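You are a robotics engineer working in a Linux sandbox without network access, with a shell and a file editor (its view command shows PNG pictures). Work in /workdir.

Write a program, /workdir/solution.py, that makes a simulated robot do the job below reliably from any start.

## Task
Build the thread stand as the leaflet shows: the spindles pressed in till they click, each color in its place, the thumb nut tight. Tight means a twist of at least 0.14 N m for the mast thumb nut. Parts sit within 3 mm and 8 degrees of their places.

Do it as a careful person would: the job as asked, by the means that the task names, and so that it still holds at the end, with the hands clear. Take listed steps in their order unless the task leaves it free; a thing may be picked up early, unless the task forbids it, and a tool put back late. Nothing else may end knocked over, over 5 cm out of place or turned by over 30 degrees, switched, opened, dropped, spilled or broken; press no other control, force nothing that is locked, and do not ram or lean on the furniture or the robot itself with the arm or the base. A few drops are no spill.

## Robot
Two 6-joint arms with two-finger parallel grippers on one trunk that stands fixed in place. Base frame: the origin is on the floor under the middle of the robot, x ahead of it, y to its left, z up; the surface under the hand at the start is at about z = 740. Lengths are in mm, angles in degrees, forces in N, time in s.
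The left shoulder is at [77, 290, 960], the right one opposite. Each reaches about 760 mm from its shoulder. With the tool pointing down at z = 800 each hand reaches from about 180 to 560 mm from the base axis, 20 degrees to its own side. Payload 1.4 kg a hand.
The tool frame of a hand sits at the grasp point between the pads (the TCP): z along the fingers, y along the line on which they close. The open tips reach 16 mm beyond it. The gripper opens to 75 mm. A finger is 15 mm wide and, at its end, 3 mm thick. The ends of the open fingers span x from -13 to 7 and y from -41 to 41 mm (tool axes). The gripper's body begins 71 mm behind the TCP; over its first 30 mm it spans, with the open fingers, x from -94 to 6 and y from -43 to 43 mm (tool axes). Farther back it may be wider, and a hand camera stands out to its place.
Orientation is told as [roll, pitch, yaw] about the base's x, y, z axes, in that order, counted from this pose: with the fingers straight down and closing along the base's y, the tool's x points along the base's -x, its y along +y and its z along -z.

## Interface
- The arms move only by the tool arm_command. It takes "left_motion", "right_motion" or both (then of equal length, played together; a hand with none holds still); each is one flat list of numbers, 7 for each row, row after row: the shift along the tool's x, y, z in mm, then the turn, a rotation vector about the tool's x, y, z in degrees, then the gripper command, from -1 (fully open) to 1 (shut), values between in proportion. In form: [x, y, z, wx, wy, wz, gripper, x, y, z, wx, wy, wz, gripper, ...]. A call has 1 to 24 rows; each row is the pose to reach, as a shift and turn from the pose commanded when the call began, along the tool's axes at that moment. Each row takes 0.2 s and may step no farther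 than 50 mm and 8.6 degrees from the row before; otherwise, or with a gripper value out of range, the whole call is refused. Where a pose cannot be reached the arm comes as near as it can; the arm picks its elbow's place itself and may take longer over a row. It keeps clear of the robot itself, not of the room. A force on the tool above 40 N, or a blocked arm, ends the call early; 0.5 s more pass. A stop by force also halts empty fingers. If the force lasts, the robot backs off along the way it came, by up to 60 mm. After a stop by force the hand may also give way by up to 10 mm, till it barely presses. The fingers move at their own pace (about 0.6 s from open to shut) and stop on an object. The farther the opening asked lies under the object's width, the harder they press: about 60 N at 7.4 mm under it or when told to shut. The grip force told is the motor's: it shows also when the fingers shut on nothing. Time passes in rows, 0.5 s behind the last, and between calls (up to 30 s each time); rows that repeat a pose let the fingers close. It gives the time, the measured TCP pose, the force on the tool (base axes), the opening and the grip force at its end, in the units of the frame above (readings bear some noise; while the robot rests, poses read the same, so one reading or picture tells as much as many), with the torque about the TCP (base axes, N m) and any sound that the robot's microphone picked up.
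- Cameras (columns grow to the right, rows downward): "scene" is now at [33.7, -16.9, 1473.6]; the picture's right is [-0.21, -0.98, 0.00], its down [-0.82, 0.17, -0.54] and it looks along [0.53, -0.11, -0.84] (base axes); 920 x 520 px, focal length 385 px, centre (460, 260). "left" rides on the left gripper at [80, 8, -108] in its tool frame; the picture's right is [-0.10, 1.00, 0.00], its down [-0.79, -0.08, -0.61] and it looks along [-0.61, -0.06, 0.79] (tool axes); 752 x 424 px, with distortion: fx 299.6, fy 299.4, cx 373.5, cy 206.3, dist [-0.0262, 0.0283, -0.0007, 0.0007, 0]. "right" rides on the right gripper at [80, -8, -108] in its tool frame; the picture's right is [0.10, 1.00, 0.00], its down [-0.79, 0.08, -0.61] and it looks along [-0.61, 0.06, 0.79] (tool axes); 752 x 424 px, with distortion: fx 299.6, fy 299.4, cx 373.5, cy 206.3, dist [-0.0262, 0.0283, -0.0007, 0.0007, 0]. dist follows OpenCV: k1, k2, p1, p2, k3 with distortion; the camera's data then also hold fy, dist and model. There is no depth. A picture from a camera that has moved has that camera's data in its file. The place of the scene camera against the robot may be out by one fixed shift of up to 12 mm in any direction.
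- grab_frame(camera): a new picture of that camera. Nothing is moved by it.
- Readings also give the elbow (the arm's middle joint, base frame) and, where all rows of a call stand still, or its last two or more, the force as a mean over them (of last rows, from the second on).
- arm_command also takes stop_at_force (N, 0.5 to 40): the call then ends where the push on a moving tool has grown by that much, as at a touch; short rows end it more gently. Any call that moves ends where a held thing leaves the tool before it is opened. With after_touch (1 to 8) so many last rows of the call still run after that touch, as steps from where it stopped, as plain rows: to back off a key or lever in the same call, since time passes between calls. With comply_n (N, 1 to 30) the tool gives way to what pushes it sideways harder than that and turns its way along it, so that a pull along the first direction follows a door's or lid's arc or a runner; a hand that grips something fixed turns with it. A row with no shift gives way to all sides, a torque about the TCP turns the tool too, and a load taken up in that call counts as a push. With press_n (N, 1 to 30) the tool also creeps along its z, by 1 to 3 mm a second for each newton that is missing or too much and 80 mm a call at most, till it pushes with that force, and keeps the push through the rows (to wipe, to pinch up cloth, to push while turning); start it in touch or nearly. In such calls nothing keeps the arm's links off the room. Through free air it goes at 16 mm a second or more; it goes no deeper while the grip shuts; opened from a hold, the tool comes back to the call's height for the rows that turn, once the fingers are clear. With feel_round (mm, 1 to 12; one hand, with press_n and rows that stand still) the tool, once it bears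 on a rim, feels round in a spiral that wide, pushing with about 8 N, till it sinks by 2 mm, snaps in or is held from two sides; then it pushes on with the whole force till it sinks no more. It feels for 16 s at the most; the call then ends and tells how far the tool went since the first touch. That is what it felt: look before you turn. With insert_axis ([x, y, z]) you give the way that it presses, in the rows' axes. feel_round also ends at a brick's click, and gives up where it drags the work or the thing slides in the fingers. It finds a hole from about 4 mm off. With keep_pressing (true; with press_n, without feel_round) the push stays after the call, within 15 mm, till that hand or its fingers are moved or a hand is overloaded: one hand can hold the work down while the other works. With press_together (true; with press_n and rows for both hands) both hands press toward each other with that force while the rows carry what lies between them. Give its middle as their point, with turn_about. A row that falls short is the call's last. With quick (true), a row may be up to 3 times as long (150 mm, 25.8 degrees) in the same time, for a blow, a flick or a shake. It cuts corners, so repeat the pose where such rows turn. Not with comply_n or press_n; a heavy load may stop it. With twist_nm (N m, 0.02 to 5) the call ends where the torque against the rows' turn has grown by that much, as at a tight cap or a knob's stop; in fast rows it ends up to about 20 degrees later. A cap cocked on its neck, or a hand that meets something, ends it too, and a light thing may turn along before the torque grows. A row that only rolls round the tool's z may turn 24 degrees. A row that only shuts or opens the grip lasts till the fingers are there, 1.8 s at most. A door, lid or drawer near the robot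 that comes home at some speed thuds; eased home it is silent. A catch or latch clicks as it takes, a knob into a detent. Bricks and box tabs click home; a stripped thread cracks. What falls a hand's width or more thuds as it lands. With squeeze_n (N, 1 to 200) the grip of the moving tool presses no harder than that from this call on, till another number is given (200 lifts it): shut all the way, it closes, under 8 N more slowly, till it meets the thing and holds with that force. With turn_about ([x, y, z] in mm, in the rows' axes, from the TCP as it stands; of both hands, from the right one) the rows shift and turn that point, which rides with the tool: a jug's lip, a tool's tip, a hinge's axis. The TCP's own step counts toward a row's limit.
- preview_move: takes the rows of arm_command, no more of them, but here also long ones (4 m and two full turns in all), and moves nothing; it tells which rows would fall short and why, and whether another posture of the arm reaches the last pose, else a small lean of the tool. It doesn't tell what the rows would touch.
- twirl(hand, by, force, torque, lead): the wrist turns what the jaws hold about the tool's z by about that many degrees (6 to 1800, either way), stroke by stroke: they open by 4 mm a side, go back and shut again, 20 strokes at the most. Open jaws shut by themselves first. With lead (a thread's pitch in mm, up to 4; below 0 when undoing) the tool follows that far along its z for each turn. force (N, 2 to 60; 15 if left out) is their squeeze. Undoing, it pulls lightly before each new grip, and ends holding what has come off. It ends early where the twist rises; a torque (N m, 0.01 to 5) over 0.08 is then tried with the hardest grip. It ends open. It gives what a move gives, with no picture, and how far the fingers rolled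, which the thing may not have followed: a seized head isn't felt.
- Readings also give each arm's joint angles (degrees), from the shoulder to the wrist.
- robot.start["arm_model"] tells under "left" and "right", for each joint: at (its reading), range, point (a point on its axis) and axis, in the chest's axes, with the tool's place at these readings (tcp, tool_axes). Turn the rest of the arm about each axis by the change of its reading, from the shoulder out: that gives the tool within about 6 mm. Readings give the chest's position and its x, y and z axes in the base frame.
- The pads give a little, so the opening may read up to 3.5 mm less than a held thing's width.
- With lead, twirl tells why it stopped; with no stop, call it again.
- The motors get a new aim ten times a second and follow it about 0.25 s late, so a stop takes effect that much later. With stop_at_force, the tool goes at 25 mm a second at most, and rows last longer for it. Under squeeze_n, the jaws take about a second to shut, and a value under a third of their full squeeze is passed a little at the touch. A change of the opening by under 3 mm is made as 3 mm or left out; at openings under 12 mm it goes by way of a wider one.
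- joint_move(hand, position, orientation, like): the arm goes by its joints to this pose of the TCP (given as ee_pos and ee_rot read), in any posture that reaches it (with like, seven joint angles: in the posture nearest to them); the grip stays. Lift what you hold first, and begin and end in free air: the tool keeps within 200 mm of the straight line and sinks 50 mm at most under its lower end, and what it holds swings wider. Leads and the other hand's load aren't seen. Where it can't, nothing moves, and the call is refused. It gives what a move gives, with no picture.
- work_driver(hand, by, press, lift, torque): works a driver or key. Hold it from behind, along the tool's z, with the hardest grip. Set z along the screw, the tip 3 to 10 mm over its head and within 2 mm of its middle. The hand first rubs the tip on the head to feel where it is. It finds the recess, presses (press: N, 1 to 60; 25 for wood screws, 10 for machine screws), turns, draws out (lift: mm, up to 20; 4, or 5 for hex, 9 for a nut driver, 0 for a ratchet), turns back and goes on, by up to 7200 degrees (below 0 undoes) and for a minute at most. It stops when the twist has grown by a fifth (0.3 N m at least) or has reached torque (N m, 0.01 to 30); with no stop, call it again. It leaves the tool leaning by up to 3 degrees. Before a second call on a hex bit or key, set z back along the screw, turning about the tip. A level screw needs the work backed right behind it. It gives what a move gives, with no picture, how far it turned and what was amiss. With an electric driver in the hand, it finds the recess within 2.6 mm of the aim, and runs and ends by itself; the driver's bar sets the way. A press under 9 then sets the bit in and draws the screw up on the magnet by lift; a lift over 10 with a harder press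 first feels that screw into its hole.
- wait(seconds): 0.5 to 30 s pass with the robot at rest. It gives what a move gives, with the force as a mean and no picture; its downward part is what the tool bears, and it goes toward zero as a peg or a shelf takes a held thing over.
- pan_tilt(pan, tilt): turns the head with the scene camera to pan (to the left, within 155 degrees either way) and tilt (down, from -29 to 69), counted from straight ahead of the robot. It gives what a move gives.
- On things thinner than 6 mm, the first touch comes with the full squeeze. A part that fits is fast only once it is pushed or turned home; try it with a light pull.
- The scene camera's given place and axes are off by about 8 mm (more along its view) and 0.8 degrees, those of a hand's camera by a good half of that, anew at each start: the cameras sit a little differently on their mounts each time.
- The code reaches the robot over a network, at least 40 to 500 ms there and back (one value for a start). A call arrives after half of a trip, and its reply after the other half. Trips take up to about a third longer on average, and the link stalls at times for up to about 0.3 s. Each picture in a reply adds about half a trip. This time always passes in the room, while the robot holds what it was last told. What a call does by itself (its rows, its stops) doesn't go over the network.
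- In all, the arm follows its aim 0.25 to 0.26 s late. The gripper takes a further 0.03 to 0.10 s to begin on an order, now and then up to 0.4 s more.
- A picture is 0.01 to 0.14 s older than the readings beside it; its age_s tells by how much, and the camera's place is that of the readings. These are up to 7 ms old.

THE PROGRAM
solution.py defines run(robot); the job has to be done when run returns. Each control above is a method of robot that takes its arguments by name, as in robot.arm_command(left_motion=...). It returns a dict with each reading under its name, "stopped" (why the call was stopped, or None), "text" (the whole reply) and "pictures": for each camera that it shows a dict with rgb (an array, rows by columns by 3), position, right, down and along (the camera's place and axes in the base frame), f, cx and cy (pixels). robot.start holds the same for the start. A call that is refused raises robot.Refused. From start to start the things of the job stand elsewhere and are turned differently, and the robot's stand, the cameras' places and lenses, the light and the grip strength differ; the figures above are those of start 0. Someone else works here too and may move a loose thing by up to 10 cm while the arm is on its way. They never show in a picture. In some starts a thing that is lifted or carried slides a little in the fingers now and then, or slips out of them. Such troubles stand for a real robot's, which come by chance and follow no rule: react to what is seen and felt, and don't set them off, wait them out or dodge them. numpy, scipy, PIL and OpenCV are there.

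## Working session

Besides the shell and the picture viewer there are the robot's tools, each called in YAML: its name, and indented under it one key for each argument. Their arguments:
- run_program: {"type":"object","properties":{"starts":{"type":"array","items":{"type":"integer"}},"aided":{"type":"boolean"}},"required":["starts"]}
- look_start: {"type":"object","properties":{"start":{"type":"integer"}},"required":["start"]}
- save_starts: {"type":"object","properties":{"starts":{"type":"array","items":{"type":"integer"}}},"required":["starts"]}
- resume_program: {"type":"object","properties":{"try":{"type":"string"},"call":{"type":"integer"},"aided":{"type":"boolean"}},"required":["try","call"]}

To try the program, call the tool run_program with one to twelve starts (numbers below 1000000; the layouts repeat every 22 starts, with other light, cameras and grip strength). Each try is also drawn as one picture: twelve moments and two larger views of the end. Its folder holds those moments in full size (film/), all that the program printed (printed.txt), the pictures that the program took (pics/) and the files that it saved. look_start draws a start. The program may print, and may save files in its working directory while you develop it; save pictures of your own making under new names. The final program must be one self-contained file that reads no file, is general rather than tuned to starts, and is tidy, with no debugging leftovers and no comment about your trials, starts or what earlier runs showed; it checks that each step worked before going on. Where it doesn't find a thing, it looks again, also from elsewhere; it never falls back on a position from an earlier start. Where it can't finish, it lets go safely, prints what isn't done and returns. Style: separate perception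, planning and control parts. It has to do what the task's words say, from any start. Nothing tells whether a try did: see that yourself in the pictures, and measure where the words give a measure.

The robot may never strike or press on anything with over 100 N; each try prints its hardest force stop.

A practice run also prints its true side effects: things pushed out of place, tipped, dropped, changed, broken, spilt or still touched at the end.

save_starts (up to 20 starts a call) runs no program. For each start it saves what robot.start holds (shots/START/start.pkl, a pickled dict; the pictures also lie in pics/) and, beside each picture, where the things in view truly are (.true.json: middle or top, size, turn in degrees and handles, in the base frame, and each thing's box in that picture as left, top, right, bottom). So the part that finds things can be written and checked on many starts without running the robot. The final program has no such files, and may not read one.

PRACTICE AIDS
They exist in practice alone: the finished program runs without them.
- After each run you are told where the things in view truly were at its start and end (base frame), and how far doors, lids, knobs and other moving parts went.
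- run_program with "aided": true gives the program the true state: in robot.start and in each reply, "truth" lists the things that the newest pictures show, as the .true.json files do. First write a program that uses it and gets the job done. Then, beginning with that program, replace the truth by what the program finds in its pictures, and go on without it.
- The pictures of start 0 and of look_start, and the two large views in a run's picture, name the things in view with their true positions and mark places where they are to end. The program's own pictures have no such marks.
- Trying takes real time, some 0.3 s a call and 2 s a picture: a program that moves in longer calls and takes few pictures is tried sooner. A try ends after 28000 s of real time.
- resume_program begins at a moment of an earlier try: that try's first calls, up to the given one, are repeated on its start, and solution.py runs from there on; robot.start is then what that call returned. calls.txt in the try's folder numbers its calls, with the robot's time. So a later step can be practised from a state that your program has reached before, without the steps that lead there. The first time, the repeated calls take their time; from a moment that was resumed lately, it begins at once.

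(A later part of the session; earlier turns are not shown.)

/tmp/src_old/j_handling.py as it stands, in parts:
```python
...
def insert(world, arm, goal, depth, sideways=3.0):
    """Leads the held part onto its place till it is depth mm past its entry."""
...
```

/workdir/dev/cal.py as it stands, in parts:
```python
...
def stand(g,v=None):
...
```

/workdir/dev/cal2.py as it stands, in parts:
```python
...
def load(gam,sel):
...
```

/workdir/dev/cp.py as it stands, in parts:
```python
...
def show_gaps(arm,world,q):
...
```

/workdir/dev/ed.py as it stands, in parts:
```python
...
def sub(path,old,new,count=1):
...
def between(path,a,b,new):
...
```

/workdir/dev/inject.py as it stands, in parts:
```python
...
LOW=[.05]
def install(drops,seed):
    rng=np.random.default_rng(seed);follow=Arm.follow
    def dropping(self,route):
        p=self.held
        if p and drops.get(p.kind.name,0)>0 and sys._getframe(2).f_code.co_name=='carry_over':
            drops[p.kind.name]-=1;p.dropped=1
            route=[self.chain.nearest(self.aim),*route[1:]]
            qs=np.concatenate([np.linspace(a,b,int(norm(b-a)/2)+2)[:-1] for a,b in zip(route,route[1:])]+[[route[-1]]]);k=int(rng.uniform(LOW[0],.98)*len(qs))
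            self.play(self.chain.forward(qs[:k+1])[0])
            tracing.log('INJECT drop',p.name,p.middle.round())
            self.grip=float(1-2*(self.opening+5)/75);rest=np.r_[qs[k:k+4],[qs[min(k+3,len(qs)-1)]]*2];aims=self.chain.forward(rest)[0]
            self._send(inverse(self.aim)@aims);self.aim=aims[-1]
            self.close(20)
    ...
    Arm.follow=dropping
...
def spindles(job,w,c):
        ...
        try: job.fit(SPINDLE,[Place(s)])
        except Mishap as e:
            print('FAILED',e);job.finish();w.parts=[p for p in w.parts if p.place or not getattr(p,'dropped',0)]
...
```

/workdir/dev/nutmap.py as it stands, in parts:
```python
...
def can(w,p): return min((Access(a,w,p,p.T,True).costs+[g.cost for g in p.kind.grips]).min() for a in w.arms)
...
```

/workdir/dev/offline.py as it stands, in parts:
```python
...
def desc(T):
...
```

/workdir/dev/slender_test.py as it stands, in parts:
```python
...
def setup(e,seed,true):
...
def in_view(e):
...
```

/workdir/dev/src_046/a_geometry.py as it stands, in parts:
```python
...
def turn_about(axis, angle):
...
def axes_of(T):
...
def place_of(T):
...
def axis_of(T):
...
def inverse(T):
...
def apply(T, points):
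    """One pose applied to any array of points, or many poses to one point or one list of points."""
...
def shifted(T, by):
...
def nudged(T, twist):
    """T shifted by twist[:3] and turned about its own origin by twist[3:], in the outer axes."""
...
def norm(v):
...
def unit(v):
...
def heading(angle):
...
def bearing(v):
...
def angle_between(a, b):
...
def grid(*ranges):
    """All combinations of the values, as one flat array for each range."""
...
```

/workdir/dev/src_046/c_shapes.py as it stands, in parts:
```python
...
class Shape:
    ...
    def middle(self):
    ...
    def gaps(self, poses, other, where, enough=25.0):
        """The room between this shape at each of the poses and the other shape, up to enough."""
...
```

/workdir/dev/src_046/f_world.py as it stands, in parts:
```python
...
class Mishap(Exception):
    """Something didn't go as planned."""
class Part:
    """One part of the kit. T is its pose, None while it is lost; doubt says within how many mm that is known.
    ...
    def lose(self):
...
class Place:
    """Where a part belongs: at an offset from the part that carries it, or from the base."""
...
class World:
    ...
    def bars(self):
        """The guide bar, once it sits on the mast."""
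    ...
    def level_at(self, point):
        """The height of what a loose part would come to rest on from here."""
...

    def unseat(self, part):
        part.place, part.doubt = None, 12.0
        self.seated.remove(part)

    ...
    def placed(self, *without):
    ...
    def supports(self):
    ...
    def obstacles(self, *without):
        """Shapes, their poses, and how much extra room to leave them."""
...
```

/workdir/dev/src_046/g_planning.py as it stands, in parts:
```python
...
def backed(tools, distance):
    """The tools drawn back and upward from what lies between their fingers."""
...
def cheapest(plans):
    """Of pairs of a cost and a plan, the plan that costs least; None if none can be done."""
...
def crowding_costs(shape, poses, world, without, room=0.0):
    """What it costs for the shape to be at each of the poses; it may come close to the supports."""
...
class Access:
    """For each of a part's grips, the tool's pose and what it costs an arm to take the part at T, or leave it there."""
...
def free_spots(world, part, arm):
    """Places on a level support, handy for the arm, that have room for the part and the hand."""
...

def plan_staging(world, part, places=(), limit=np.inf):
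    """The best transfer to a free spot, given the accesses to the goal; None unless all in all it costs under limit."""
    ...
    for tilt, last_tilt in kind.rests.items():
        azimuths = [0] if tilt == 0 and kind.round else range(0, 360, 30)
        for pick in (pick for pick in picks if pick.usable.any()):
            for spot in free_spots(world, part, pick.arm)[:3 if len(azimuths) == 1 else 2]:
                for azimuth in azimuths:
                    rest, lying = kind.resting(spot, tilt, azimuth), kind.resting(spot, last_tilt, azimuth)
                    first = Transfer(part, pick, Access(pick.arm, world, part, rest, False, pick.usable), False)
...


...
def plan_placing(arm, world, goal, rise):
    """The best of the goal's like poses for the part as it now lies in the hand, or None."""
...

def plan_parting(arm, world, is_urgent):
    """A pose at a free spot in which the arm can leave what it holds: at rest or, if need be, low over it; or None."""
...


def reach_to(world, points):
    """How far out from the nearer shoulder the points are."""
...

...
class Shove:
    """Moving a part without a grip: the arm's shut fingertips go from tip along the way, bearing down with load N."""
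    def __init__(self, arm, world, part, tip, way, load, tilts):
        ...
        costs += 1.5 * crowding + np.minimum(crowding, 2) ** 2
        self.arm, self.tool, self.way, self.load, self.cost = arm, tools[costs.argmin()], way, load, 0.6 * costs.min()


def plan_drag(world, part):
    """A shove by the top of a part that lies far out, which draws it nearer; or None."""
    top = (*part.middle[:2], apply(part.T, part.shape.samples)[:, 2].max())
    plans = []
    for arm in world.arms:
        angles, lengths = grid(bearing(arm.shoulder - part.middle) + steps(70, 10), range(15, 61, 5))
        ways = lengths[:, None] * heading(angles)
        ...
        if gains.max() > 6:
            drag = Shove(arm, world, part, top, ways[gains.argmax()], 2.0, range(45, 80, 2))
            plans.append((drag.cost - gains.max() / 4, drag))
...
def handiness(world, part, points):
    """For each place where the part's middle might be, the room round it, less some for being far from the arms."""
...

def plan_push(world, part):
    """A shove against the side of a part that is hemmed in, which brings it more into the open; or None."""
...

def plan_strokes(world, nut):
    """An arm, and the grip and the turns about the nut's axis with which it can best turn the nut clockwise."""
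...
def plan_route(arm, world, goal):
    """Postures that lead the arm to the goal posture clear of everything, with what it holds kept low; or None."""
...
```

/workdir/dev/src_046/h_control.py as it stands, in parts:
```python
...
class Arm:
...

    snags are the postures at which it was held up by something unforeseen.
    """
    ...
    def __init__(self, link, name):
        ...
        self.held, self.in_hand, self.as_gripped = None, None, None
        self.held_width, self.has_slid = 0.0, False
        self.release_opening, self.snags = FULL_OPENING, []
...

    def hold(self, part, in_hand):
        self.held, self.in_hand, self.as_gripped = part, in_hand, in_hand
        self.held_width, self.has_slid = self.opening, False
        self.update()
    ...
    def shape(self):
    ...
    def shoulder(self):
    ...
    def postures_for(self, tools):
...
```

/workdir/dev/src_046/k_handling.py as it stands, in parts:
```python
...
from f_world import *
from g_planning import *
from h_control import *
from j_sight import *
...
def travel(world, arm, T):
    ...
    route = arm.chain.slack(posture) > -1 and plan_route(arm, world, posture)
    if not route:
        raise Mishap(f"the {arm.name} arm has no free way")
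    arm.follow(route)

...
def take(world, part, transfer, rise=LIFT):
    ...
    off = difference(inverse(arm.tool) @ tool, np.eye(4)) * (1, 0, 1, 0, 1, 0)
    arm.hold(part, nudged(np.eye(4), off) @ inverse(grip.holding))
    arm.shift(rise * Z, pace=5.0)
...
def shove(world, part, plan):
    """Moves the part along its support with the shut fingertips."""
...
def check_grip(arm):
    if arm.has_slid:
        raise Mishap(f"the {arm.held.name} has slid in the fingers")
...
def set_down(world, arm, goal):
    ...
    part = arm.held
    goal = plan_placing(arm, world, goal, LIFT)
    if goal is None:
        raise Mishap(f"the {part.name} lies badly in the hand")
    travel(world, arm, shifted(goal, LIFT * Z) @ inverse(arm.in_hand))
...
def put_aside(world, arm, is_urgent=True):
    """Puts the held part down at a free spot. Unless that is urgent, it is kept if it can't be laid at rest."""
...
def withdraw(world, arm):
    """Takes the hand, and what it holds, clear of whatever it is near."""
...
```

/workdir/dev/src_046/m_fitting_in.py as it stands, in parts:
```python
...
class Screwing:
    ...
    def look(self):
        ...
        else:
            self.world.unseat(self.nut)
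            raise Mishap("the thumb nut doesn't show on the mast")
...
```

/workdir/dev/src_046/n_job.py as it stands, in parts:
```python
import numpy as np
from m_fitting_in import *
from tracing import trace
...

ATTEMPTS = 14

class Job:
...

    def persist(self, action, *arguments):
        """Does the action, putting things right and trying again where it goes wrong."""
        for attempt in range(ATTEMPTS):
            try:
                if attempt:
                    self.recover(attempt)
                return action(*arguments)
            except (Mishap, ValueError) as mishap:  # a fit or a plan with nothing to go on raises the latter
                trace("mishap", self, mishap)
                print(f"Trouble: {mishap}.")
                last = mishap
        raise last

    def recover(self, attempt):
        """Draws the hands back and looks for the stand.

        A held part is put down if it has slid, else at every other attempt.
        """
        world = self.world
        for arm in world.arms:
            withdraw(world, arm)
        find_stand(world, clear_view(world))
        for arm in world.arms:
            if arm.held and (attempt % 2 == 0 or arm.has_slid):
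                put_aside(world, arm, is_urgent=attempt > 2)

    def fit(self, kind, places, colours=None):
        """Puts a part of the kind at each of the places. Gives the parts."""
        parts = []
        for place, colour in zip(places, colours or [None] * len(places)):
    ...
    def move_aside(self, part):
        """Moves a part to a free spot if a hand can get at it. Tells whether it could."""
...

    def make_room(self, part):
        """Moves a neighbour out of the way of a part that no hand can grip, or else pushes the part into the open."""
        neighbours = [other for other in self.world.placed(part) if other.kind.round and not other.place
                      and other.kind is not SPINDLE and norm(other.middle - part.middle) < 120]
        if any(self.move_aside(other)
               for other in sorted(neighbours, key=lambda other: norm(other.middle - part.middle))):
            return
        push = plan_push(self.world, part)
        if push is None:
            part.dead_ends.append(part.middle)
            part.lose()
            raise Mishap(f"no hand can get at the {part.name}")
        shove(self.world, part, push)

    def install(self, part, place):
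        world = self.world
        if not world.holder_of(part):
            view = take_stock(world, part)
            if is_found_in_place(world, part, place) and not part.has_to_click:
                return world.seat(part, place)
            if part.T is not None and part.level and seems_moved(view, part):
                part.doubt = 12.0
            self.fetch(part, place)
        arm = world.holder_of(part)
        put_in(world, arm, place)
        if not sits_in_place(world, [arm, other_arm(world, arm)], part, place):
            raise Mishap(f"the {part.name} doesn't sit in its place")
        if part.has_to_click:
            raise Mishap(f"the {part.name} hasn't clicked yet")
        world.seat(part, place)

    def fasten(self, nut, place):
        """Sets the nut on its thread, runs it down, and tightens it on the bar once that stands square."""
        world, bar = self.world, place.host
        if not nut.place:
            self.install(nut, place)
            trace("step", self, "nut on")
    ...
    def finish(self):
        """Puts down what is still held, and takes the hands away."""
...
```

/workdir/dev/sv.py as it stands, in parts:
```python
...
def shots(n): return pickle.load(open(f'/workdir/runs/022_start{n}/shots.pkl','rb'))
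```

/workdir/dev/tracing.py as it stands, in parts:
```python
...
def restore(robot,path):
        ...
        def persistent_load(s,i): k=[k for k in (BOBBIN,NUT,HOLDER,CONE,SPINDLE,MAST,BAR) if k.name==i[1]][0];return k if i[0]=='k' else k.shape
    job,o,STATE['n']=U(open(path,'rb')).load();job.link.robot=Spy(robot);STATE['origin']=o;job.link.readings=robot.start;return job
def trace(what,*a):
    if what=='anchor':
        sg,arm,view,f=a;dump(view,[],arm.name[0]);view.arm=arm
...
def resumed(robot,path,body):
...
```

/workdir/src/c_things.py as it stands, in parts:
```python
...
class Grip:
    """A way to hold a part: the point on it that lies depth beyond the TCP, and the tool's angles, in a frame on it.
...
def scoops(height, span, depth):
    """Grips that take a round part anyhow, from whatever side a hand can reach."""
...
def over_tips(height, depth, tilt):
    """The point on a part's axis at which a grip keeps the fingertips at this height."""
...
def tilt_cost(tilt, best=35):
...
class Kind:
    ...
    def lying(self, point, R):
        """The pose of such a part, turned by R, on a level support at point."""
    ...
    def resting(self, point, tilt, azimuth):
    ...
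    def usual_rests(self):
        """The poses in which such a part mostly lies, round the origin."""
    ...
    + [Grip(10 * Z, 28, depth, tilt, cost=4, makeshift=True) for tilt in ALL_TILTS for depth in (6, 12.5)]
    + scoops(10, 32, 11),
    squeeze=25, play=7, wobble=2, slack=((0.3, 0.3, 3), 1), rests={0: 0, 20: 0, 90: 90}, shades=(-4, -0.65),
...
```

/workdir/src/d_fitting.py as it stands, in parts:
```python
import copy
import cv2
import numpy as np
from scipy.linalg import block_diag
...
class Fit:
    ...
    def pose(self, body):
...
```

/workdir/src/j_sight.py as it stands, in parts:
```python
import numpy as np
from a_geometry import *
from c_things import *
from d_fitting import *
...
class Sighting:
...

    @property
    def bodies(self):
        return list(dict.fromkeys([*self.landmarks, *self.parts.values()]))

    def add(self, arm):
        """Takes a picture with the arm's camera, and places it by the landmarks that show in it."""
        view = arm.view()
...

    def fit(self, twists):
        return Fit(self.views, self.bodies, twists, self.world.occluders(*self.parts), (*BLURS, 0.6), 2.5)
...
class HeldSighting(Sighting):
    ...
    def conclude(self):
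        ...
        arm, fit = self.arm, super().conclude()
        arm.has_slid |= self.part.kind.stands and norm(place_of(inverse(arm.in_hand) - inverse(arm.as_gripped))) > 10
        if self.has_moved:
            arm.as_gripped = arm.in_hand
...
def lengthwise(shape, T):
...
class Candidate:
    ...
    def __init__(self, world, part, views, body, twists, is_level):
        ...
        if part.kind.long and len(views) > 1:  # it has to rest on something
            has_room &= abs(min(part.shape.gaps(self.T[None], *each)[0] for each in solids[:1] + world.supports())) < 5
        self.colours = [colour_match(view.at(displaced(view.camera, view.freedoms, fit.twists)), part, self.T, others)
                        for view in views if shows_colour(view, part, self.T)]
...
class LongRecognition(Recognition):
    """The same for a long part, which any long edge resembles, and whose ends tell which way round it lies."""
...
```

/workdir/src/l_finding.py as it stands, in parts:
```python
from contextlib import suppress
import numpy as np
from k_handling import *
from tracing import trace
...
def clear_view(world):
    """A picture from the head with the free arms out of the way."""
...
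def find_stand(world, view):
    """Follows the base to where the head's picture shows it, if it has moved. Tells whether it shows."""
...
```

```bash
cd /workdir && cat > dev/covmap.py <<'E'
"covmap.py KIND tilt run... : where can a fallen part be gripped?"
import sys;sys.path.insert(0,'/workdir/dev')
from nutmap import *
kind=eval(sys.argv[1]);tilt=float(sys.argv[2]);rng=np.random.default_rng(1)
def before(run,kind):
    L=[l for l in open(f'/workdir/runs/{run}/log.txt') if 'STEP ' in l]
    key='nut on' if kind is NUT else kind.name
    i=[i for i,l in enumerate(L) if key+' clock' in l][-1]
    return load(run,int(L[i-1].split()[0][1:]))
cols=[]
for run in sys.argv[3:]:
    job,w=before(run,kind);p=[p for p in w.parts if p.kind is kind and not p.place][0];rows=['%-24s'%f'{sys.argv[1]} {tilt:.0f} {run[9:]} y{w.arms[0].shoulder[1]-300:.0f}']
    for x in range(270,-140,-40):
        row=''
        for y in range(360,-361,-40):
            for k in range(4):
                pt=np.array([x,y,0.]);pt[2]=w.level_at(pt);p.T=kind.resting(pt,tilt,rng.uniform(0,360));p.doubt=2;p.level=True
                if min(p.shape.gaps(p.T[None],s,T,5.)[0] for s,T,*_ in w.supports()+w.obstacles(p,*w.arms))>-.5: break
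            else: row+='#';continue
            c=can(w,p);row+='o' if c<10 else 's' if np.isfinite(c) else '.'
        rows.append('%4d %s'%(x,row))
    cols.append(rows)
for r in zip(*cols): print('  '.join(r))
E
export OMP_NUM_THREADS=1 OPENBLAS_NUM_THREADS=1; R="041_start80 041_start83 041_start86"
(python3 dev/covmap.py HOLDER 115 $R; python3 dev/covmap.py BOBBIN 0 $R;python3 dev/covmap.py NUT 90 $R ) > /tmp/a.txt 2>&1 & (python3 dev/covmap.py CONE 96.3 $R; python3 dev/covmap.py SPINDLE 93 $R) > /tmp/b.txt 2>&1; wait; cat /tmp/a.txt /tmp/b.txt
```

```text
HOLDER 115 80 y125        HOLDER 115 83 y-80        HOLDER 115 86 y71       
 270 ########...........   270 #####..............   270 #####....ss.sssosss
 230 sss........sssssoss   230 sssssoos......sssss   230 sossooos.sssssossss
 190 ###################   190 ###################   190 ###################
 150 #ss#os#sssss#####s#   150 #so#ssssssss#####s#   150 #so#ssssssss#####s#
 110 #osossoossso#o#s#o#   110 #ssooosoosss#s#o#o#   110 #os#oossss#s#s#s#s#
  70 #ooossos.#sssossso#    70 #sssooss...sss#os##    70 #oooooss#.s#sossoo#
  30 #oooso#s.####oooos#    30 #ooooo#ss#.##ssos##    30 #oooos#s.#s##ooooo#
 -10 #os#####s#ss#os##o#   -10 #os#####s#ss#sos#o#   -10 #os#####s#ss#sooos#
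 -50 #os#####o#ss#ossso#   -50 #os#####o#ss#sos#s#   -50 #os#####o#os#s##s##
 -90 ss#sso####ss##ss#ss   -90 sss##oss#ss##s##s#s   -90 o##soss####s#######
-130 oooooooooooss#oosoo  -130 oososoos#soosooooso  -130 sosoooooooos#ssoooo
BOBBIN 0 80 y125          BOBBIN 0 83 y-80          BOBBIN 0 86 y71         
 270 ########......o....   270 #####..............   270 #####....oooooooooo
 230 ooo.....ooooooooooo   230 ooooo#.oo.....ooooo   230 oooo#.ooooooooooooo
 190 ###################   190 ###################   190 ###################
 150 #o.#...ooooo#####o#   150 #oo#...ooooo#####o#   150 #oo#...ooooo#####o#
 110 #oo#oooooooooooooo#   110 #oo#oooooooooooooo#   110 #oo#oooooo#ooooooo#
  70 #oo##ooooooooooooo#    70 #ooooooooooooooooo#    70 #ooooooooooooooooo#
  30 ###oooooo#o#oooooo#    30 #oooo#ooo#o#ooooo##    30 #oooooooo#o#oooooo#
 -10 #oo###.oooooooo##o#   -10 #oo###.ooooo.ooo#o#   -10 ##o###.ooooooooooo#
 -50 #oo###oooooooooooo#   -50 #oo###oooooooooo#o#   -50 ##o###oooooooo##o##
 -90 oooooooooooo.#oo#.o   -90 ooooo#.ooooo#oooooo   -90 oooooooooooo#.ooo#o
-130 ooooooooooooo#ooooo  -130 oooooooo#oooooooooo  -130 oooooooooooo#oooooo
NUT 90 80 y125            NUT 90 83 y-80            NUT 90 86 y71           
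 270 ########......o....   270 #####..............   270 #####s.....ssosssos
 230 ssoo........ossooso   230 soossos......soosss   230 ooooooso..ssooooooo
 190 ##################s   190 o##################   190 ###################
 150 #oo#ooss...oo#o#oo#   150 #oo#ooss...oo#o#oo#   150 #oo#oooso.soo#o#oo#
 110 #oooooso...soooooo#   110 #oooooos...soooooo#   110 #ooooooss.sooooooo#
  70 #ooooos.....oooooo#    70 #oooooo.....oooooo#    70 #oooooo.....oooooo#
  30 #oooooos.#.#oooooo#    30 #oooooss.#.#sooooo#    30 #oooooos.#.#oooooo#
 -10 #oo#os.#.#.#sooooo#   -10 #oosooo#.#.#oooooo#   -10 #ooooo.#.#.#sooooo#
 -50 #oo###o#s#.#oooooo#   -50 #oo###o#o#.##ooooo#   -50 #oo###o#s#s#oooooo#
 -90 ooooooooooooooooooo   -90 ooooooooooooooooooo   -90 ooooooooooooooooooo
-130 ooooooooooooooooooo  -130 ooooooooooooooooooo  -130 ooooooooooooooooooo
CONE 96 80 y125           CONE 96 83 y-80           CONE 96 86 y71          
 270 ########...........   270 #####..............   270 #####.....sssssosos
 230 sss.......ssssososs   230 sss#ssss.....ssssss   230 soossoos.ssoosossoo
 190 ###################   190 ###################   190 ###################
 150 #oo#oo#s.oss#####s#   150 #oo#o##oooss#####o#   150 #oo#oo#sss#s#####o#
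 110 #oo#oo#soooo#o###o#   110 #oo#oo#ssoos#####o#   110 #oo#o##sso#s#o###o#
  70 #ooooos######o#o#o#    70 #oooooo######o#o#o#    70 #ooooos######o#o#o#
  30 #ooooo#######ooooo#    30 #ooooo#######ooooo#    30 #ooooo#######ooooo#
 -10 #o###########ooooo#   -10 #o###########ooooo#   -10 #o###########ooooo#
 -50 #o###########ooooo#   -50 #o###########ooooo#   -50 #o###########ooooo#
 -90 ###################   -90 ###################   -90 ###################
-130 oooooooooooooooo#oo  -130 oooooooooooo#oooooo  -130 ooooooooooooooooooo
SPINDLE 93 80 y125        SPINDLE 93 83 y-80        SPINDLE 93 86 y71       
 270 ########.....oo....   270 #####..s..........s   270 #####o......oo.oo..
 230 .............o.o...   230 ....so...........o.   230 #..##.....soosooooo
 190 .#######.###..####.   190 .##################   190 ################.#o
 150 #oo#.o....s.o####o#   150 #so#ooooos.o#####o#   150 #oo#oo#s...oo####o#
 110 #oosooooo.oso..o.o#   110 #ooooooo..sooos#.o#   110 #ooooooooo#o.oo#oo#
  70 #oo#oo##.s##oooooo#    70 #oooooo.....oooooo#    70 #oooooo#s##.oooooo#
  30 #o#ooo#.#####ooooo#    30 #ooo#########oooo##    30 #ooooo#.#####ooooo#
 -10 #oo#.s#o..oo#oo##o#   -10 #oo#.##s..so#ooooo#   -10 #oo##o##.soo.ooooo#
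 -50 #oo##o#ooooooooooo#   -50 #oo##o.oooooooo##o#   -50 ##o####ooooooo##o##
 -90 os##o#oo##ss###o##o   -90 o##s####..####s##.o   -90 o###os#o...###.##.o
-130 ooooooooooooo#ooooo  -130 ooooooos#ooo#oooooo  -130 oooooooooooo.#ooooo
```

```bash
cd /workdir && export OMP_NUM_THREADS=1 OPENBLAS_NUM_THREADS=1; cat > /tmp/t1.py <<'E'
import sys,time;sys.path.insert(0,'/workdir/dev')
from cp import *
for run,n in (('047_start13',350),('047_start13',357),('047_start4',518),('047_start4',538)):
    job,w=load(run,n);nut,=(p for p in w.parts if p.kind is NUT)
    print(run,n,nut.middle.round(),angle_between(axis_of(nut.T),Z),nut.level)
    t=time.time();s=plan_push(w,nut);print('plan %.0fs'%(time.time()-t),s.arm.name,tracing.desc(s.tool),s.way.round(),s.cost)
    for T in (s.tool,shifted(s.tool,30*Z),backed(s.tool,50),backed(s.tool,100)): show_gaps(s.arm,w,s.arm.postures_for(T))
    show_gaps(s.arm,w,s.arm.posture)
    t=time.time();r=plan_route(s.arm,w,s.arm.postures_for(shifted(s.tool,30*Z)));print('route',r and len(r),'%.0fs'%(time.time()-t))
E
python3 /tmp/t1.py
```

```text
047_start13 350 [-19.  14.  26.] 179.99637445264835 True
plan 2s left az-28 tilt57 lean-15 [-89. -22.   0.] 4.962212086189864
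[ 39.  36. 128. -42. 101.  28.] slack 38 [-6. 25. 41.] [('base', 4, 89, 0.0), ('guide bar', 7, 29, 1.0), ('thumb nut', 3, 78, 2.0), ('bobbin', 16, 111, 2.0)]
[ 39.  30. 127. -35. 100.  28.] slack 38 [-6. 25. 71.] [('base', 20, 102, 0.0), ('guide bar', 3, 29, 1.0), ('thumb nut', 22, 108, 2.0)]
[ 39.  24. 134. -35. 100.  28.] slack 40 [-24.  43.  83.] [('guide bar', 1, 53, 1.0)]
[ 38.  11. 137. -27. 100.  28.] slack 38 [-43.  61. 126.] [('guide bar', 14, 77, 1.0)]
[ 31.  -1. 131.   5.  76. -11.] slack 39 [-87. 101. 162.] []
route None 3s
047_start13 357 [-20.  13.  26.] 179.97333024338334 True
plan 2s right az64 tilt67 lean45 [-129.   47.    0.] 6.274359772689289
[ 19.  48. 120. -46.  49.  28.] slack 35 [-0. -7. 33.] [('table', 15, 76, 0.0), ('board', 12, 65, 0.0), ('base', -6, 44, 0.0), ('mast', 12, 97, 1.0), ('guide bar', 16, 27, 1.0), ('thumb nut', 2, 45, 2.0)]
[ 19.  42. 121. -41.  49.  28.] slack 36 [-0. -7. 63.] [('base', 10, 55, 0.0), ('mast', 12, 97, 1.0), ('guide bar', 7, 15, 1.0), ('thumb nut', 16, 76, 2.0)]
[ 14.  40. 123. -39.  44.  23.] slack 37 [  1. -46.  64.] [('guide bar', 15, 54, 1.0), ('blue cone', 15, 45, 2.0)]
[  8.  33. 124. -29.  40.  18.] slack 37 [  2. -85.  96.] []
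[ 38.   9. 128.  -2.  88.  -2.] slack 38 [-77. -25. 130.] [('guide bar', 19, 57, 1.0)]
route None 4s
047_start4 518 [102.  26.   8.] 179.95328997209276 True
plan 4s left az-66 tilt57 lean-45 [ 37. -17.   0.] 6.5496715033223385
[27. 70. 64. -8. 60. 33.] slack 17 [75. 50. 16.] [('table', 5, 90, 0.0), ('board', -5, 64, 0.0), ('base', 5, 61, 0.0), ('spindle', 5, 14, 1.0), ('spindle', 8, 25, 1.0), ('spindle', 18, 34, 1.0), ('thumb nut', 8, 78, 2.0)]
[27. 66. 64. -5. 60. 33.] slack 17 [75. 50. 46.] [('base', 18, 91, 0.0), ('guide bar', 10, 26, 1.0), ('spindle', 9, 21, 1.0), ('thumb nut', 17, 94, 2.0)]
[24. 62. 72. -7. 57. 30.] slack 19 [74. 88. 49.] [('spindle', -3, 24, 1.0), ('spindle', 9, 23, 1.0)]
[20. 55. 77. -3. 54. 26.] slack 21 [ 73. 125.  83.] [('spindle', -2, 56, 1.0), ('spindle', 17, 56, 1.0)]
[25. 83. 28. 18. 54. 25.] slack 5 [107.  53.  39.] [('board', 17, 93, 0.0), ('spindle', 12, 61, 1.0), ('thumb nut', 9, 93, 2.0)]
route None 3s
047_start4 538 [102.  26.   8.] 179.9797743370855 True
plan 4s left az-66 tilt57 lean-45 [ 37. -17.   0.] 6.661799142827367
[27. 70. 64. -9. 60. 33.] slack 17 [75. 50. 16.] [('table', 4, 89, 0.0), ('board', -5, 63, 0.0), ('base', 5, 60, 0.0), ('spindle', 6, 14, 1.0), ('spindle', 8, 25, 1.0), ('spindle', 18, 33, 1.0), ('thumb nut', 8, 77, 2.0)]
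[27. 66. 64. -5. 60. 33.] slack 17 [75. 50. 46.] [('base', 18, 90, 0.0), ('guide bar', 10, 26, 1.0), ('spindle', 9, 20, 1.0), ('thumb nut', 17, 93, 2.0)]
[24. 62. 72. -7. 57. 30.] slack 19 [74. 88. 49.] [('base', 20, 92, 0.0), ('spindle', -3, 24, 1.0), ('spindle', 9, 22, 1.0)]
[20. 55. 77. -3. 54. 26.] slack 21 [ 73. 125.  82.] [('spindle', -2, 55, 1.0), ('spindle', 17, 55, 1.0)]
[  1.  29. 100.  44. 107.  80.] slack 29 [-50. 424.  83.] []
route None 3s
```

```bash
cd /workdir && cp -r src dev/src_047 && cat dev/ed.py && cat > /tmp/e1.py <<'E'
import sys;sys.path.insert(0,'/workdir/dev')
from ed import *
sub('c_things','''    + scoops(10, 32, 11),''','''    + [Grip(over_tips(1.5, 11, tilt), 28, 11, tilt, cost=3 + tilt_cost(tilt), makeshift=True,
            frame=pose(turn_about(X, 180), 15 * Z)) for tilt in LOW_TILTS]
    + scoops(10, 32, 11),''')
sub('g_planning','''def plan_staging(world''','''def open_azimuths(world, part, spot, tilt):
    """The directions in which the part has room to rest at the spot with this tilt."""
    azimuths = np.arange(0, 1 if tilt == 0 and part.kind.round else 360, 30)
    rests = np.array([part.kind.resting(spot + 2 * Z, tilt, azimuth) for azimuth in azimuths])
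    return azimuths[np.isfinite(crowding_costs(part.shape, rests, world, [part, *world.arms]))]


def plan_staging(world''')
sub('g_planning','''        azimuths = [0] if tilt == 0 and kind.round else range(0, 360, 30)
        for pick in (pick for pick in picks if pick.usable.any()):
            for spot in free_spots(world, part, pick.arm)[:3 if len(azimuths) == 1 else 2]:
                for azimuth in azimuths:
''','''        for pick in (pick for pick in picks if pick.usable.any()):
            for spot in free_spots(world, part, pick.arm)[:3 if tilt == 0 and kind.round else 2]:
                for azimuth in open_azimuths(world, part, spot, tilt):
''')
between('g_planning','def plan_parting(','def reach_to(','''def plan_laying(arm, world, goal):
    """The same for a goal on a support, which is left a little higher if the fingers would meet the support first."""
    goals = (plan_placing(arm, world, shifted(goal, height * Z), LIFT) for height in (0, 3, 6))
    return next((goal for goal in goals if goal is not None), None)


def plan_parting(arm, world, is_urgent):
    """A pose at a free spot in which the arm can leave what it holds: at rest or, if need be, low over it; or None."""
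    part = arm.held
    spots = free_spots(world, part, arm)
    goals = [part.kind.resting(spot, tilt, azimuth) for tilt in part.kind.rests for spot in spots
             for azimuth in open_azimuths(world, part, spot, tilt)]
    goals += [part.kind.lying(spot + height * Z, turn_about(Z, azimuth) @ axes_of(part.T))
              for height in (0, 10, 20) for spot in spots for azimuth in range(0, 360, 30) if is_urgent]
    return next((goal for goal in goals if plan_laying(arm, world, goal) is not None), None)


''')
between('g_planning','def plan_drag(','    plans = []\n    for arm in world.arms:\n        angles, lengths','''def drag_by_top(arm, world, part, way, tilts):
    top = (*part.middle[:2], apply(part.T, part.shape.samples)[:, 2].max())
    return Shove(arm, world, part, top, way, 2.0, tilts)


def plan_drag(world, part):
    """A shove by the top of a part that lies far out, which draws it nearer; or None."""
''')
sub('g_planning','drag = Shove(arm, world, part, top, ways[gains.argmax()], 2.0, range(45, 80, 2))','drag = drag_by_top(arm, world, part, ways[gains.argmax()], range(45, 80, 2))')
between('g_planning','def plan_push(','def plan_strokes(','''def shoves_along(world, part, way):
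    """Shoves by the top of a round part that stands, which would dodge a push; else against the part's side."""
    if part.kind.stands and abs(axis_of(part.T)[2]) > 0.98:
        return [drag_by_top(arm, world, part, way, range(10, 80, 5)) for arm in world.arms]
    body = apply(part.T, part.shape.samples) - part.middle
    extent = -(body[np.abs(np.cross(body, unit(way))[:, 2]) < 9] @ unit(way)).min()
    return [Shove(arm, world, part, part.middle - (extent + run_up) * unit(way) + height * Z, way + run_up * unit(way),
                  0.0, range(0, 66, 8)) for arm, run_up, height in product(world.arms, (7, 16), (-3, 1))]


def plan_push(world, part):
    """A shove that brings a part that is hemmed in to where a hand can take it, or more into the open; or None."""
    angles, lengths = grid(bearing(axis_of(part.T)) + np.arange(0, 360, 20), (25, 50, 85, 130))
    ways = lengths[:, None] * heading(angles)
    gains = handiness(world, part, part.middle + ways) - handiness(world, part, part.middle[None])
    for shape, T, *_ in world.supports() + world.obstacles(part, *world.arms):
        for share in np.linspace(0.125, 1, 8):
            gains[part.shape.gaps(shifted(part.T, share * ways + 3 * Z), shape, T, 1.0) < -1.5] = -np.inf
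    plans = []
    for gain, way in sorted(zip(gains, ways), key=lambda pair: -pair[0]):
        if gain < 3 or len(plans) == 5:
            break
        push = cheapest((each.cost + each.height / 2, each) for each in shoves_along(world, part, way))
        if push:
            is_freed = any(Access(arm, world, part, shifted(part.T, way), True).usable.any() for arm in world.arms)
            plans.append((push.cost - gain / 8 - 10 * is_freed, push))
    return cheapest(plans)


''')
sub('g_planning','''        self.arm, self.tool, self.way, self.load, self.cost = arm, tools[costs.argmin()], way, load, 0.6 * costs.min()
''','''        self.arm, self.way, self.load, self.height = arm, way, load, tip[2]
        self.tool, self.cost = tools[costs.argmin()], 0.6 * costs.min()
''')
sub('k_handling','''    if not route:
        raise Mishap(f"the {arm.name} arm has no free way")''','''    if not route:
        arm.snags.append(posture)
        raise Mishap(f"the {arm.name} arm has no free way")''')
sub('k_handling','''    goal = plan_placing(arm, world, goal, LIFT)
    if goal is None:
        raise Mishap(f"the {part.name} lies badly''','''    goal = plan_laying(arm, world, goal)
    if goal is None:
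        raise Mishap(f"the {part.name} lies badly''')
sub('k_handling','arm.hold(part, nudged(np.eye(4), off) @ inverse(grip.holding))','arm.hold(part, nudged(np.eye(4), off) @ inverse(grip.holding), not transfer.final)')
sub('h_control','''    def hold(self, part, in_hand):
        self.held, self.in_hand, self.as_gripped = part, in_hand, in_hand
        self.held_width, self.has_slid = self.opening, False''','''    def hold(self, part, in_hand, needs_regrip):
        self.held, self.in_hand, self.as_gripped = part, in_hand, in_hand
        self.held_width, self.needs_regrip = self.opening, needs_regrip''')
sub('h_control','self.held_width, self.has_slid = 0.0, False','self.held_width, self.needs_regrip = 0.0, False')
sub('h_control','snags are the postures at which it was held up by something unforeseen.','snags are the postures at which it was held up by something unforeseen, or to which it found no way.')
sub('k_handling','if arm.has_slid:','if arm.needs_regrip:')
sub('j_sight','''        arm.has_slid |= self.part.kind.stands and norm(place_of(inverse(arm.in_hand) - inverse(arm.as_gripped))) > 10
''','''        slide = norm(place_of(inverse(arm.in_hand) - inverse(arm.as_gripped)))
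        arm.needs_regrip |= self.part.kind.stands and slide > 10
''')
sub('j_sight','''            has_room &= abs(min(part.shape.gaps(self.T[None], *each)[0] for each in solids[:1] + world.supports())) < 5
''','''            props = [solids[0], *world.supports(), *((other.shape, other.T) for other in world.seated)]
            has_room &= abs(min(part.shape.gaps(self.T[None], *prop)[0] for prop in props)) < 5
''')
sub('n_job','ATTEMPTS = 14','''ATTEMPTS = 7


class DeadEnd(Exception):
    """A trouble that doesn't go away."""''')
between('n_job','    def persist(','    def fit(','''    def persist(self, action, *arguments):
        """Does the action, putting things right and trying again till the same trouble has come up too often."""
        troubles = []
        while True:
            try:
                if troubles:
                    self.recover(len(troubles))
                return action(*arguments)
            except (Mishap, ValueError) as mishap:  # a fit or a plan with nothing to go on raises the latter
                trace("mishap", self, mishap)
                print(f"Trouble: {mishap}.")
                troubles.append(str(mishap))
            if troubles.count(troubles[-1]) == ATTEMPTS or len(troubles) == 4 * ATTEMPTS:
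                raise DeadEnd(troubles[-1])

    def recover(self, attempt):
        """Draws the hands back and looks for the stand.

        A held part is put down if it needs a new grip, else at every other attempt.
        """
        world = self.world
        for arm in world.arms:
            withdraw(world, arm)
        find_stand(world, clear_view(world))
        for arm in world.arms:
            if arm.held and (attempt % 2 == 0 or arm.needs_regrip):
                put_aside(world, arm, is_urgent=attempt > 2)

''')
between('n_job','    def make_room(','    def install(','''    def make_room(self, part):
        """Moves something out of the way of a part that no hand can grip, or else pushes the part into the open."""
        world = self.world
        neighbours = [other for other in world.placed(part) if other.kind.stands and not other.place
                      and norm(other.middle - part.middle) < 120]
        if any(self.move_aside(other)
               for other in sorted(neighbours, key=lambda other: norm(other.middle - part.middle))):
            return
        for bar in world.bars:
            if norm((part.middle - bar.middle)[:2]) < 270:
                return self.reach_under(bar, part)
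        push = plan_push(world, part)
        if push is None:
            part.dead_ends.append(part.middle)
            part.lose()
            raise Mishap(f"no hand can get at the {part.name}")
        shove(world, part, push)

    def clear_away(self, part):
        for _ in range(5):
            if self.move_aside(part):
                return
            self.make_room(part)
        raise Mishap(f"no hand can get at the {part.name}")

    def reach_under(self, bar, part):
        """Takes the bar off the mast for as long as it takes to move the part to a free spot."""
        place = bar.place
        self.world.unseat(bar, 2.0)
        self.to_do.insert(0, bar.name)
        with suppress(DeadEnd):
            for each in (bar, part):
                self.persist(self.clear_away, each)
        self.fit(BAR, [place])

''')
sub('n_job','import numpy as np\n','from contextlib import suppress\nimport numpy as np\n')
sub('f_world','''    def unseat(self, part):
        part.place, part.doubt = None, 12.0''','''    def unseat(self, part, doubt):
        part.place, part.doubt = None, doubt''')
sub('m_fitting_in','self.world.unseat(self.nut)','self.world.unseat(self.nut, 12.0)')
E
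python3 /tmp/e1.py; grep -n has_slid src/*.py dev/*.py | grep -v built_
```

```text
def P(p): return p if '/' in p else f'/workdir/src/{p}.py'
def sub(path,old,new,count=1):
    path=P(path);s=open(path).read();assert old in s,(path,old);open(path,'w').write(s.replace(old,new,count))
def between(path,a,b,new):
    path=P(path);s=open(path).read();i=s.index(a);j=s.index(b,i) if b else len(s);open(path,'w').write(s[:i]+new+s[j:])
```

```bash
cd /workdir && cat > /tmp/e2.py <<'E'
import sys;sys.path.insert(0,'/workdir/dev')
from ed import *
sub('n_job','''        with suppress(DeadEnd):
            for each in (bar, part):
                self.persist(self.clear_away, each)
''','''        self.persist(self.clear_away, bar)
        self.persist(self.clear_away, part)
''')
sub('n_job','from contextlib import suppress\n','')
sub('/workdir/dev/tracing.py',"job.link.readings=robot.start;return job","job.link.readings=robot.start\n    for a in job.world.arms: a.needs_regrip=getattr(a,'needs_regrip',False)\n    return job")
sub('/workdir/dev/inject.py','except Mishap as e','except DeadEnd as e')
E
python3 /tmp/e2.py; sed -i 's/n_job.ATTEMPTS=[0-9]*/n_job.ATTEMPTS=4/' dev/inject.py; cat dev/slender_set.py dev/slender_test.py dev/sl.sh; sed -n 120,140p dev/tracing.py
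```

```text
import sys,re,glob;sys.path[:0]=['/workdir/src','/workdir/dev']
from dbg import *
from c_things import *
NM={'mast':'square mast','spindle':'spindle','guide bar':'guide bar'}
cases=[]
for d in sorted(glob.glob('runs/0[234]*')):
    try: L=open(d+'/log.txt').read().split('\n');S=None
    except: continue
    seqs={}
    for l in L:
        m=re.search(r'recognise (mast|spindle|guide bar) \[([\d, ]+)\].* ev (\d+) (SURE|-) \[([^\]]*)\] err\[([^\]]*)\] tilt ([\d.]+)/(\d+)',l)
        if m:
            ids=eval('['+m[2]+']');e=seqs.setdefault(ids[0],dict(run=d,kind=m[1],first=np.array(m[5].split(),float)))
            e.update(ids=ids,sure=m[4]=='SURE',mid=np.array(m[5].split(),float),err=np.array(m[6].split(),float),ev=int(m[3]),tilt=int(m[8]))
    if not seqs or not glob.glob(d+'/shots.pkl') or '024' in d: continue
    S=pickle.load(open(d+'/shots.pkl','rb'))
    for e in seqs.values():
        if max(e['ids'])>=len(S): continue
        e['true']=e['mid']-e['err'];e['shots']=[S[i] for i in e['ids']];cases.append(e)
    print(d,len(seqs),sum(norm((e['first']-e['mid']+e['err'])[:2])<60 for e in seqs.values()),sum(e['sure'] for e in seqs.values()))
pickle.dump(cases,open('dev/slender.pkl','wb'))
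for e in cases:
    if norm((e['first']-e['true'])[:2])<70 or e['sure']: print(e['run'][5:],e['kind'],e['ids'],e['true'].round(),e['tilt'],e['sure'],e['err'].round())
print([t for t in cases[-1]['shots'][0]['truth'] if t['name'] in NM.values()])
"slender_test.py which(t|f) half [kinds] : recognition replayed on saved views"
import sys,re,glob,time,os;sys.path[:0]=[os.environ.get('SRC','/workdir/src'),'/workdir/dev']
from n_job import *
import tracing,j_sight,pickle
from dbg import load_view,draw,mont
j_sight.trace=lambda *a:None
class Dummy: Refused=Exception;start={}
K={k.name:k for k in (MAST,SPINDLE,BAR)}
cases=pickle.load(open('/workdir/dev/slender.pkl','rb'))
NM={'mast':'square mast','spindle':'spindle','guide bar':'guide bar'}
def world_of(e):
    n=int(e['shots'][0]['tag'].split('#')[1]);cps=sorted(int(re.findall(r'cp_(\d+)',p)[0]) for p in glob.glob('/workdir/'+e['run']+'/cp_*.pkl'))
    c=max([c for c in cps if c<=n],default=cps[0]);return tracing.restore(Dummy(),f"/workdir/{e['run']}/cp_{c}.pkl").world
def setup(e,seed,true):
    rng=np.random.default_rng(seed);w=world_of(e);k=K[e['kind']]
    p=min((p for p in w.parts if p.kind is k),key=lambda p:(p.T is not None,norm(p.whereabouts-e['true'])))
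    if p in w.seated: w.seated.remove(p)
    T=[T for n,T in e['shots'][0]['items'] if n==k.name][-1];az=bearing(T[:3,1])-90 if k is BAR else bearing(axis_of(T));c=e['first']
    if true:
        t=min((t for t in e['shots'][0]['truth'] if t['name']==NM[k.name]),key=lambda t:norm(np.array(t['centre'])-e['shots'][0]['origin']-e['true']))
        dz=(t['yaw']-az+45)%90-45;az+=dz*(k is MAST and norm(e['err'])>4);d=heading(az+90*(k is BAR));r=k.shape.radius
        c=e['true']+d*rng.uniform(-.4,.4)*r+np.cross(Z,d)*rng.normal()*6;az+=rng.normal()*6+180*rng.integers(2)
    p.suspect(k.resting((*c[:2],w.level_at(c)),min(k.rests),az));vs=[]
    for s in e['shots']:
        v=load_view(dict(s));v.freedoms=[Freedom(c*1.,scatter(.6,.1))];v.occluders=[(gripper_shape(75),T) for T in s['occ']];vs.append(v)
    return w,p,vs
def in_view(e):
    v=load_view(dict(e['shots'][0]));px=v.project(e['true']);return norm((px-v.centre)/(250,170))<1 and norm(e['true']-v.eye)<380
if __name__=='__main__':
    true=sys.argv[1]=='t';kinds=sys.argv[3].split(',') if len(sys.argv)>3 else ['mast','guide bar']
    sel=[(i,e) for i,e in enumerate(cases) if e['kind'] in kinds and ((norm((e['first']-e['true'])[:2])<90 and in_view(e)) if true else norm((e['first']-e['true'])[:2])>70)]
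    for i,e in sel[int(sys.argv[2])::2]:
        w,p,vs=setup(e,i,true);r=(LongRecognition if p.kind.long else Recognition)(w,p);t0=time.time()
        for v in vs:
            r.add(v)
            if r.is_sure or r.is_hopeless: break
        b=r.best;err=b.middle-e['true'];bad=norm(err)>4
        print(i,e['run'][5:],e['kind'][:4],e['ids'],'%s-%s'%('BAD' if bad else 'ok','SURE' if r.is_sure else 'hopeless' if r.is_hopeless else 'open'),np.round(b.supports,2),'L' if b.is_level else 'n','lead %.2f ev %.0f'%(r.lead,b.evidence),err.round(),'%.0fs'%(time.time()-t0),flush=True)
#!/bin/bash
export OMP_NUM_THREADS=1 OPENBLAS_NUM_THREADS=1
for h in 0 1; do python3 dev/slender_test.py $1 $h "${2:-mast,guide bar}" > /tmp/t$h.txt 2>&1 & done; wait; sort -n /tmp/t0.txt /tmp/t1.txt > /tmp/sl_$1.txt; awk '{for(i=1;i<=NF;i++) if($i~/^(ok|BAD)-/) c[$i]++} END{for(k in c) print k,c[k]}' /tmp/sl_$1.txt
        fit(BOBBIN,[Place(BOBBIN_SEAT)]);mast,=fit(MAST,[Place(MAST_SEAT)]);sp=fit(SPINDLE,[Place(s) for s in SPINDLE_SEATS])
        hs=fit(HOLDER,[Place(at(0,0,COLLAR),s) for s in sp]);fit(CONE,[Place(at(0,0,FLANGE),h) for h in hs],[p.colour for p in w.parts if p.kind is CONE])
        bar,=fit(BAR,[Place(at(0,0,MAST_SHOULDER),mast)]);nut,=(p for p in w.parts if p.kind is NUT)
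        job.persist(job.fasten,nut,Place(at(0,0,BAR_THICKNESS+THREAD_START),bar));abs(w.skew_of(bar)-.5)>2.5 and job.persist(n_job.centre_bar,w,bar,min(w.skew_of(bar)+5,.5));print('unseen',job.persist(unseen_parts,w))
    except StopIteration: pass
    job.finish()
```

```bash
cd /workdir && cat > /tmp/e3.py <<'E'
import sys;sys.path.insert(0,'/workdir/dev')
from ed import *
sub('j_sight','''    @property
    def is_sure(self):
        best = self.best
        return (len(self.views) > 1 and not best.is_missed and sorted(best.supports)[-2] > 0.45
                and best.evidence > 45 * len(self.views) and self.lead * best.evidence > 15)
''','''    def _evidence_for(self, kind):
        """How well a long part of another kind, in the best candidate's stead, explains the pictures."""
        world, middle, along = copy.copy(self.world), self.best.middle, lengthwise(self.part.shape, self.best.T)
        world.parts = [part for part in world.parts if not part.kind.long]
        rest = min(kind.usual_rests(), key=lambda T: angle_between(lengthwise(kind.shape, T), along))
        rival = LongRecognition(world, Part(kind, shifted(rest, (*middle[:2], world.level_at(middle)))))
        for view in self.views:
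            rival.add(view)
        return rival.best.evidence

    @property
    def is_sure(self):
        best = self.best
        missing = [part.kind for part in self.world.parts
                   if part.kind.long and part is not self.part and (part.T is None or part.doubt > 2)]
        return (len(self.views) > 1 and not best.is_missed and sorted(best.supports)[-2] > 0.45
                and best.evidence > 45 * len(self.views) and self.lead * best.evidence > 15
                and all(self._evidence_for(kind) < best.evidence for kind in missing))
''')
sub('j_sight','import numpy as np\n','import copy\nimport numpy as np\n')
E
python3 /tmp/e3.py; cat > /tmp/t2.py <<'E'
import sys;sys.path.insert(0,'/workdir/dev')
from slender_test import *
S=pickle.load(open('/workdir/runs/047_start19/shots.pkl','rb'))
def rep(tag,w,p,vs):
    r=LongRecognition(w,p)
    for v in vs: r.add(v)
    t=time.time();o=r._evidence_for(MAST if p.kind is BAR else BAR)
    print(tag,p.name,len(vs),r.best.middle.round(),np.round(r.best.supports,2),'ev %.0f rival %.0f'%(r.best.evidence,o),'%.0fs'%(time.time()-t),flush=True)
if sys.argv[1]=='0':
  for kind,ids,first in (('guide bar',[20,21,22,23],(83,-32,8)),('mast',[80,81,82],(221,-264,6)),('mast',[95,96,97],(204,-313,1)),('mast',[67,68],(198,-280,13))):
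    e=dict(run='runs/047_start19',kind=kind,ids=ids,first=np.array(first,float),true=np.array(first,float),shots=[S[i] for i in ids])
    w,p,vs=setup(e,0,False)
    for q in w.parts:
        if q is not p and (q.kind.long or q.kind is BOBBIN): q.T=None
    rep('false',w,p,vs)
else:
  sel=[(i,e) for i,e in enumerate(cases) if e['kind']!='spindle' and norm((e['first']-e['true'])[:2])<90 and in_view(e) and len(e['ids'])>1]
  for i,e in [s for s in sel if s[1]['kind']=='mast'][::3][:6]+[s for s in sel if s[1]['kind']!='mast'][:5]:
    w,p,vs=setup(e,i,True);rep('true %s'%e['true'].round(),w,p,vs[:3])
E
export OMP_NUM_THREADS=1 OPENBLAS_NUM_THREADS=1; python3 /tmp/t2.py 0 > /tmp/a.txt 2>&1 & python3 /tmp/t2.py 1 > /tmp/b.txt 2>&1; wait; cat /tmp/a.txt /tmp/b.txt
```

```text
false guide bar 4 [ 92. -30.   5.] [0.45 0.43 0.45 0.44] ev 191 rival 427 16s
false mast 3 [ 235. -268.   -7.] [0.53 0.49 0.53] ev 202 rival 391 18s
false mast 3 [ 232. -261.   -3.] [0.58 0.54 0.45] ev 213 rival 395 18s
false mast 2 [ 220. -276.    1.] [0.53 0.52] ev 133 rival 274 11s
true [221. -30.   4.] mast 3 [222. -29.   2.] [0.57 0.59 0.66] ev 282 rival 79 17s
true [250.  26.  -0.] mast 2 [251.  26.   1.] [0.47 0.68] ev 157 rival 60 10s
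true [251.  26.  -0.] mast 3 [251.  26.   0.] [0.52 0.71 0.66] ev 270 rival 90 17s
true [241.  26.   1.] mast 3 [241.  26.   1.] [0.7  0.69 0.68] ev 298 rival 142 17s
true [ 87. 187.   6.] mast 2 [ 88. 188.   6.] [0.7  0.59] ev 173 rival 76 11s
true [-154.   78.   -5.] mast 2 [-154.   79.   -6.] [0.8 0.6] ev 199 rival 77 11s
true [ 124. -218.    8.] guide bar 2 [ 123. -219.    8.] [0.64 0.65] ev 188 rival 121 6s
true [  86. -103.   14.] guide bar 2 [  86. -103.   14.] [0.73 0.69] ev 256 rival 108 6s
true [ 92. -93.  14.] guide bar 2 [ 91. -93.  13.] [0.82 0.81] ev 308 rival 115 5s
true [-143.  -36.    6.] guide bar 2 [-143.  -36.    7.] [0.78 0.79] ev 286 rival 68 5s
```

```bash
cd /workdir && cat > solution.py <<'E'
import sys;sys.path[:0]=['/workdir/src','/workdir/dev']
from inject import *
def body(job,w):
    nut,=(p for p in w.parts if p.kind is NUT)
    job.persist(job.install,nut,Place(at(0,0,BAR_THICKNESS+THREAD_START),w.bars[0]));job.finish();print('done')
def run(robot): tracing.resumed(robot,'/workdir/runs/047_start4/cp_572.pkl',body)
E
sed -n 570,574p runs/047_start4/calls.txt | cut -c1-150
```

```text
570 1541.4 s arm_command
571 1544.8 s arm_command
572 1545.1 s grab_frame
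573 1556.0 s arm_command
574 1560.1 s arm_command
```

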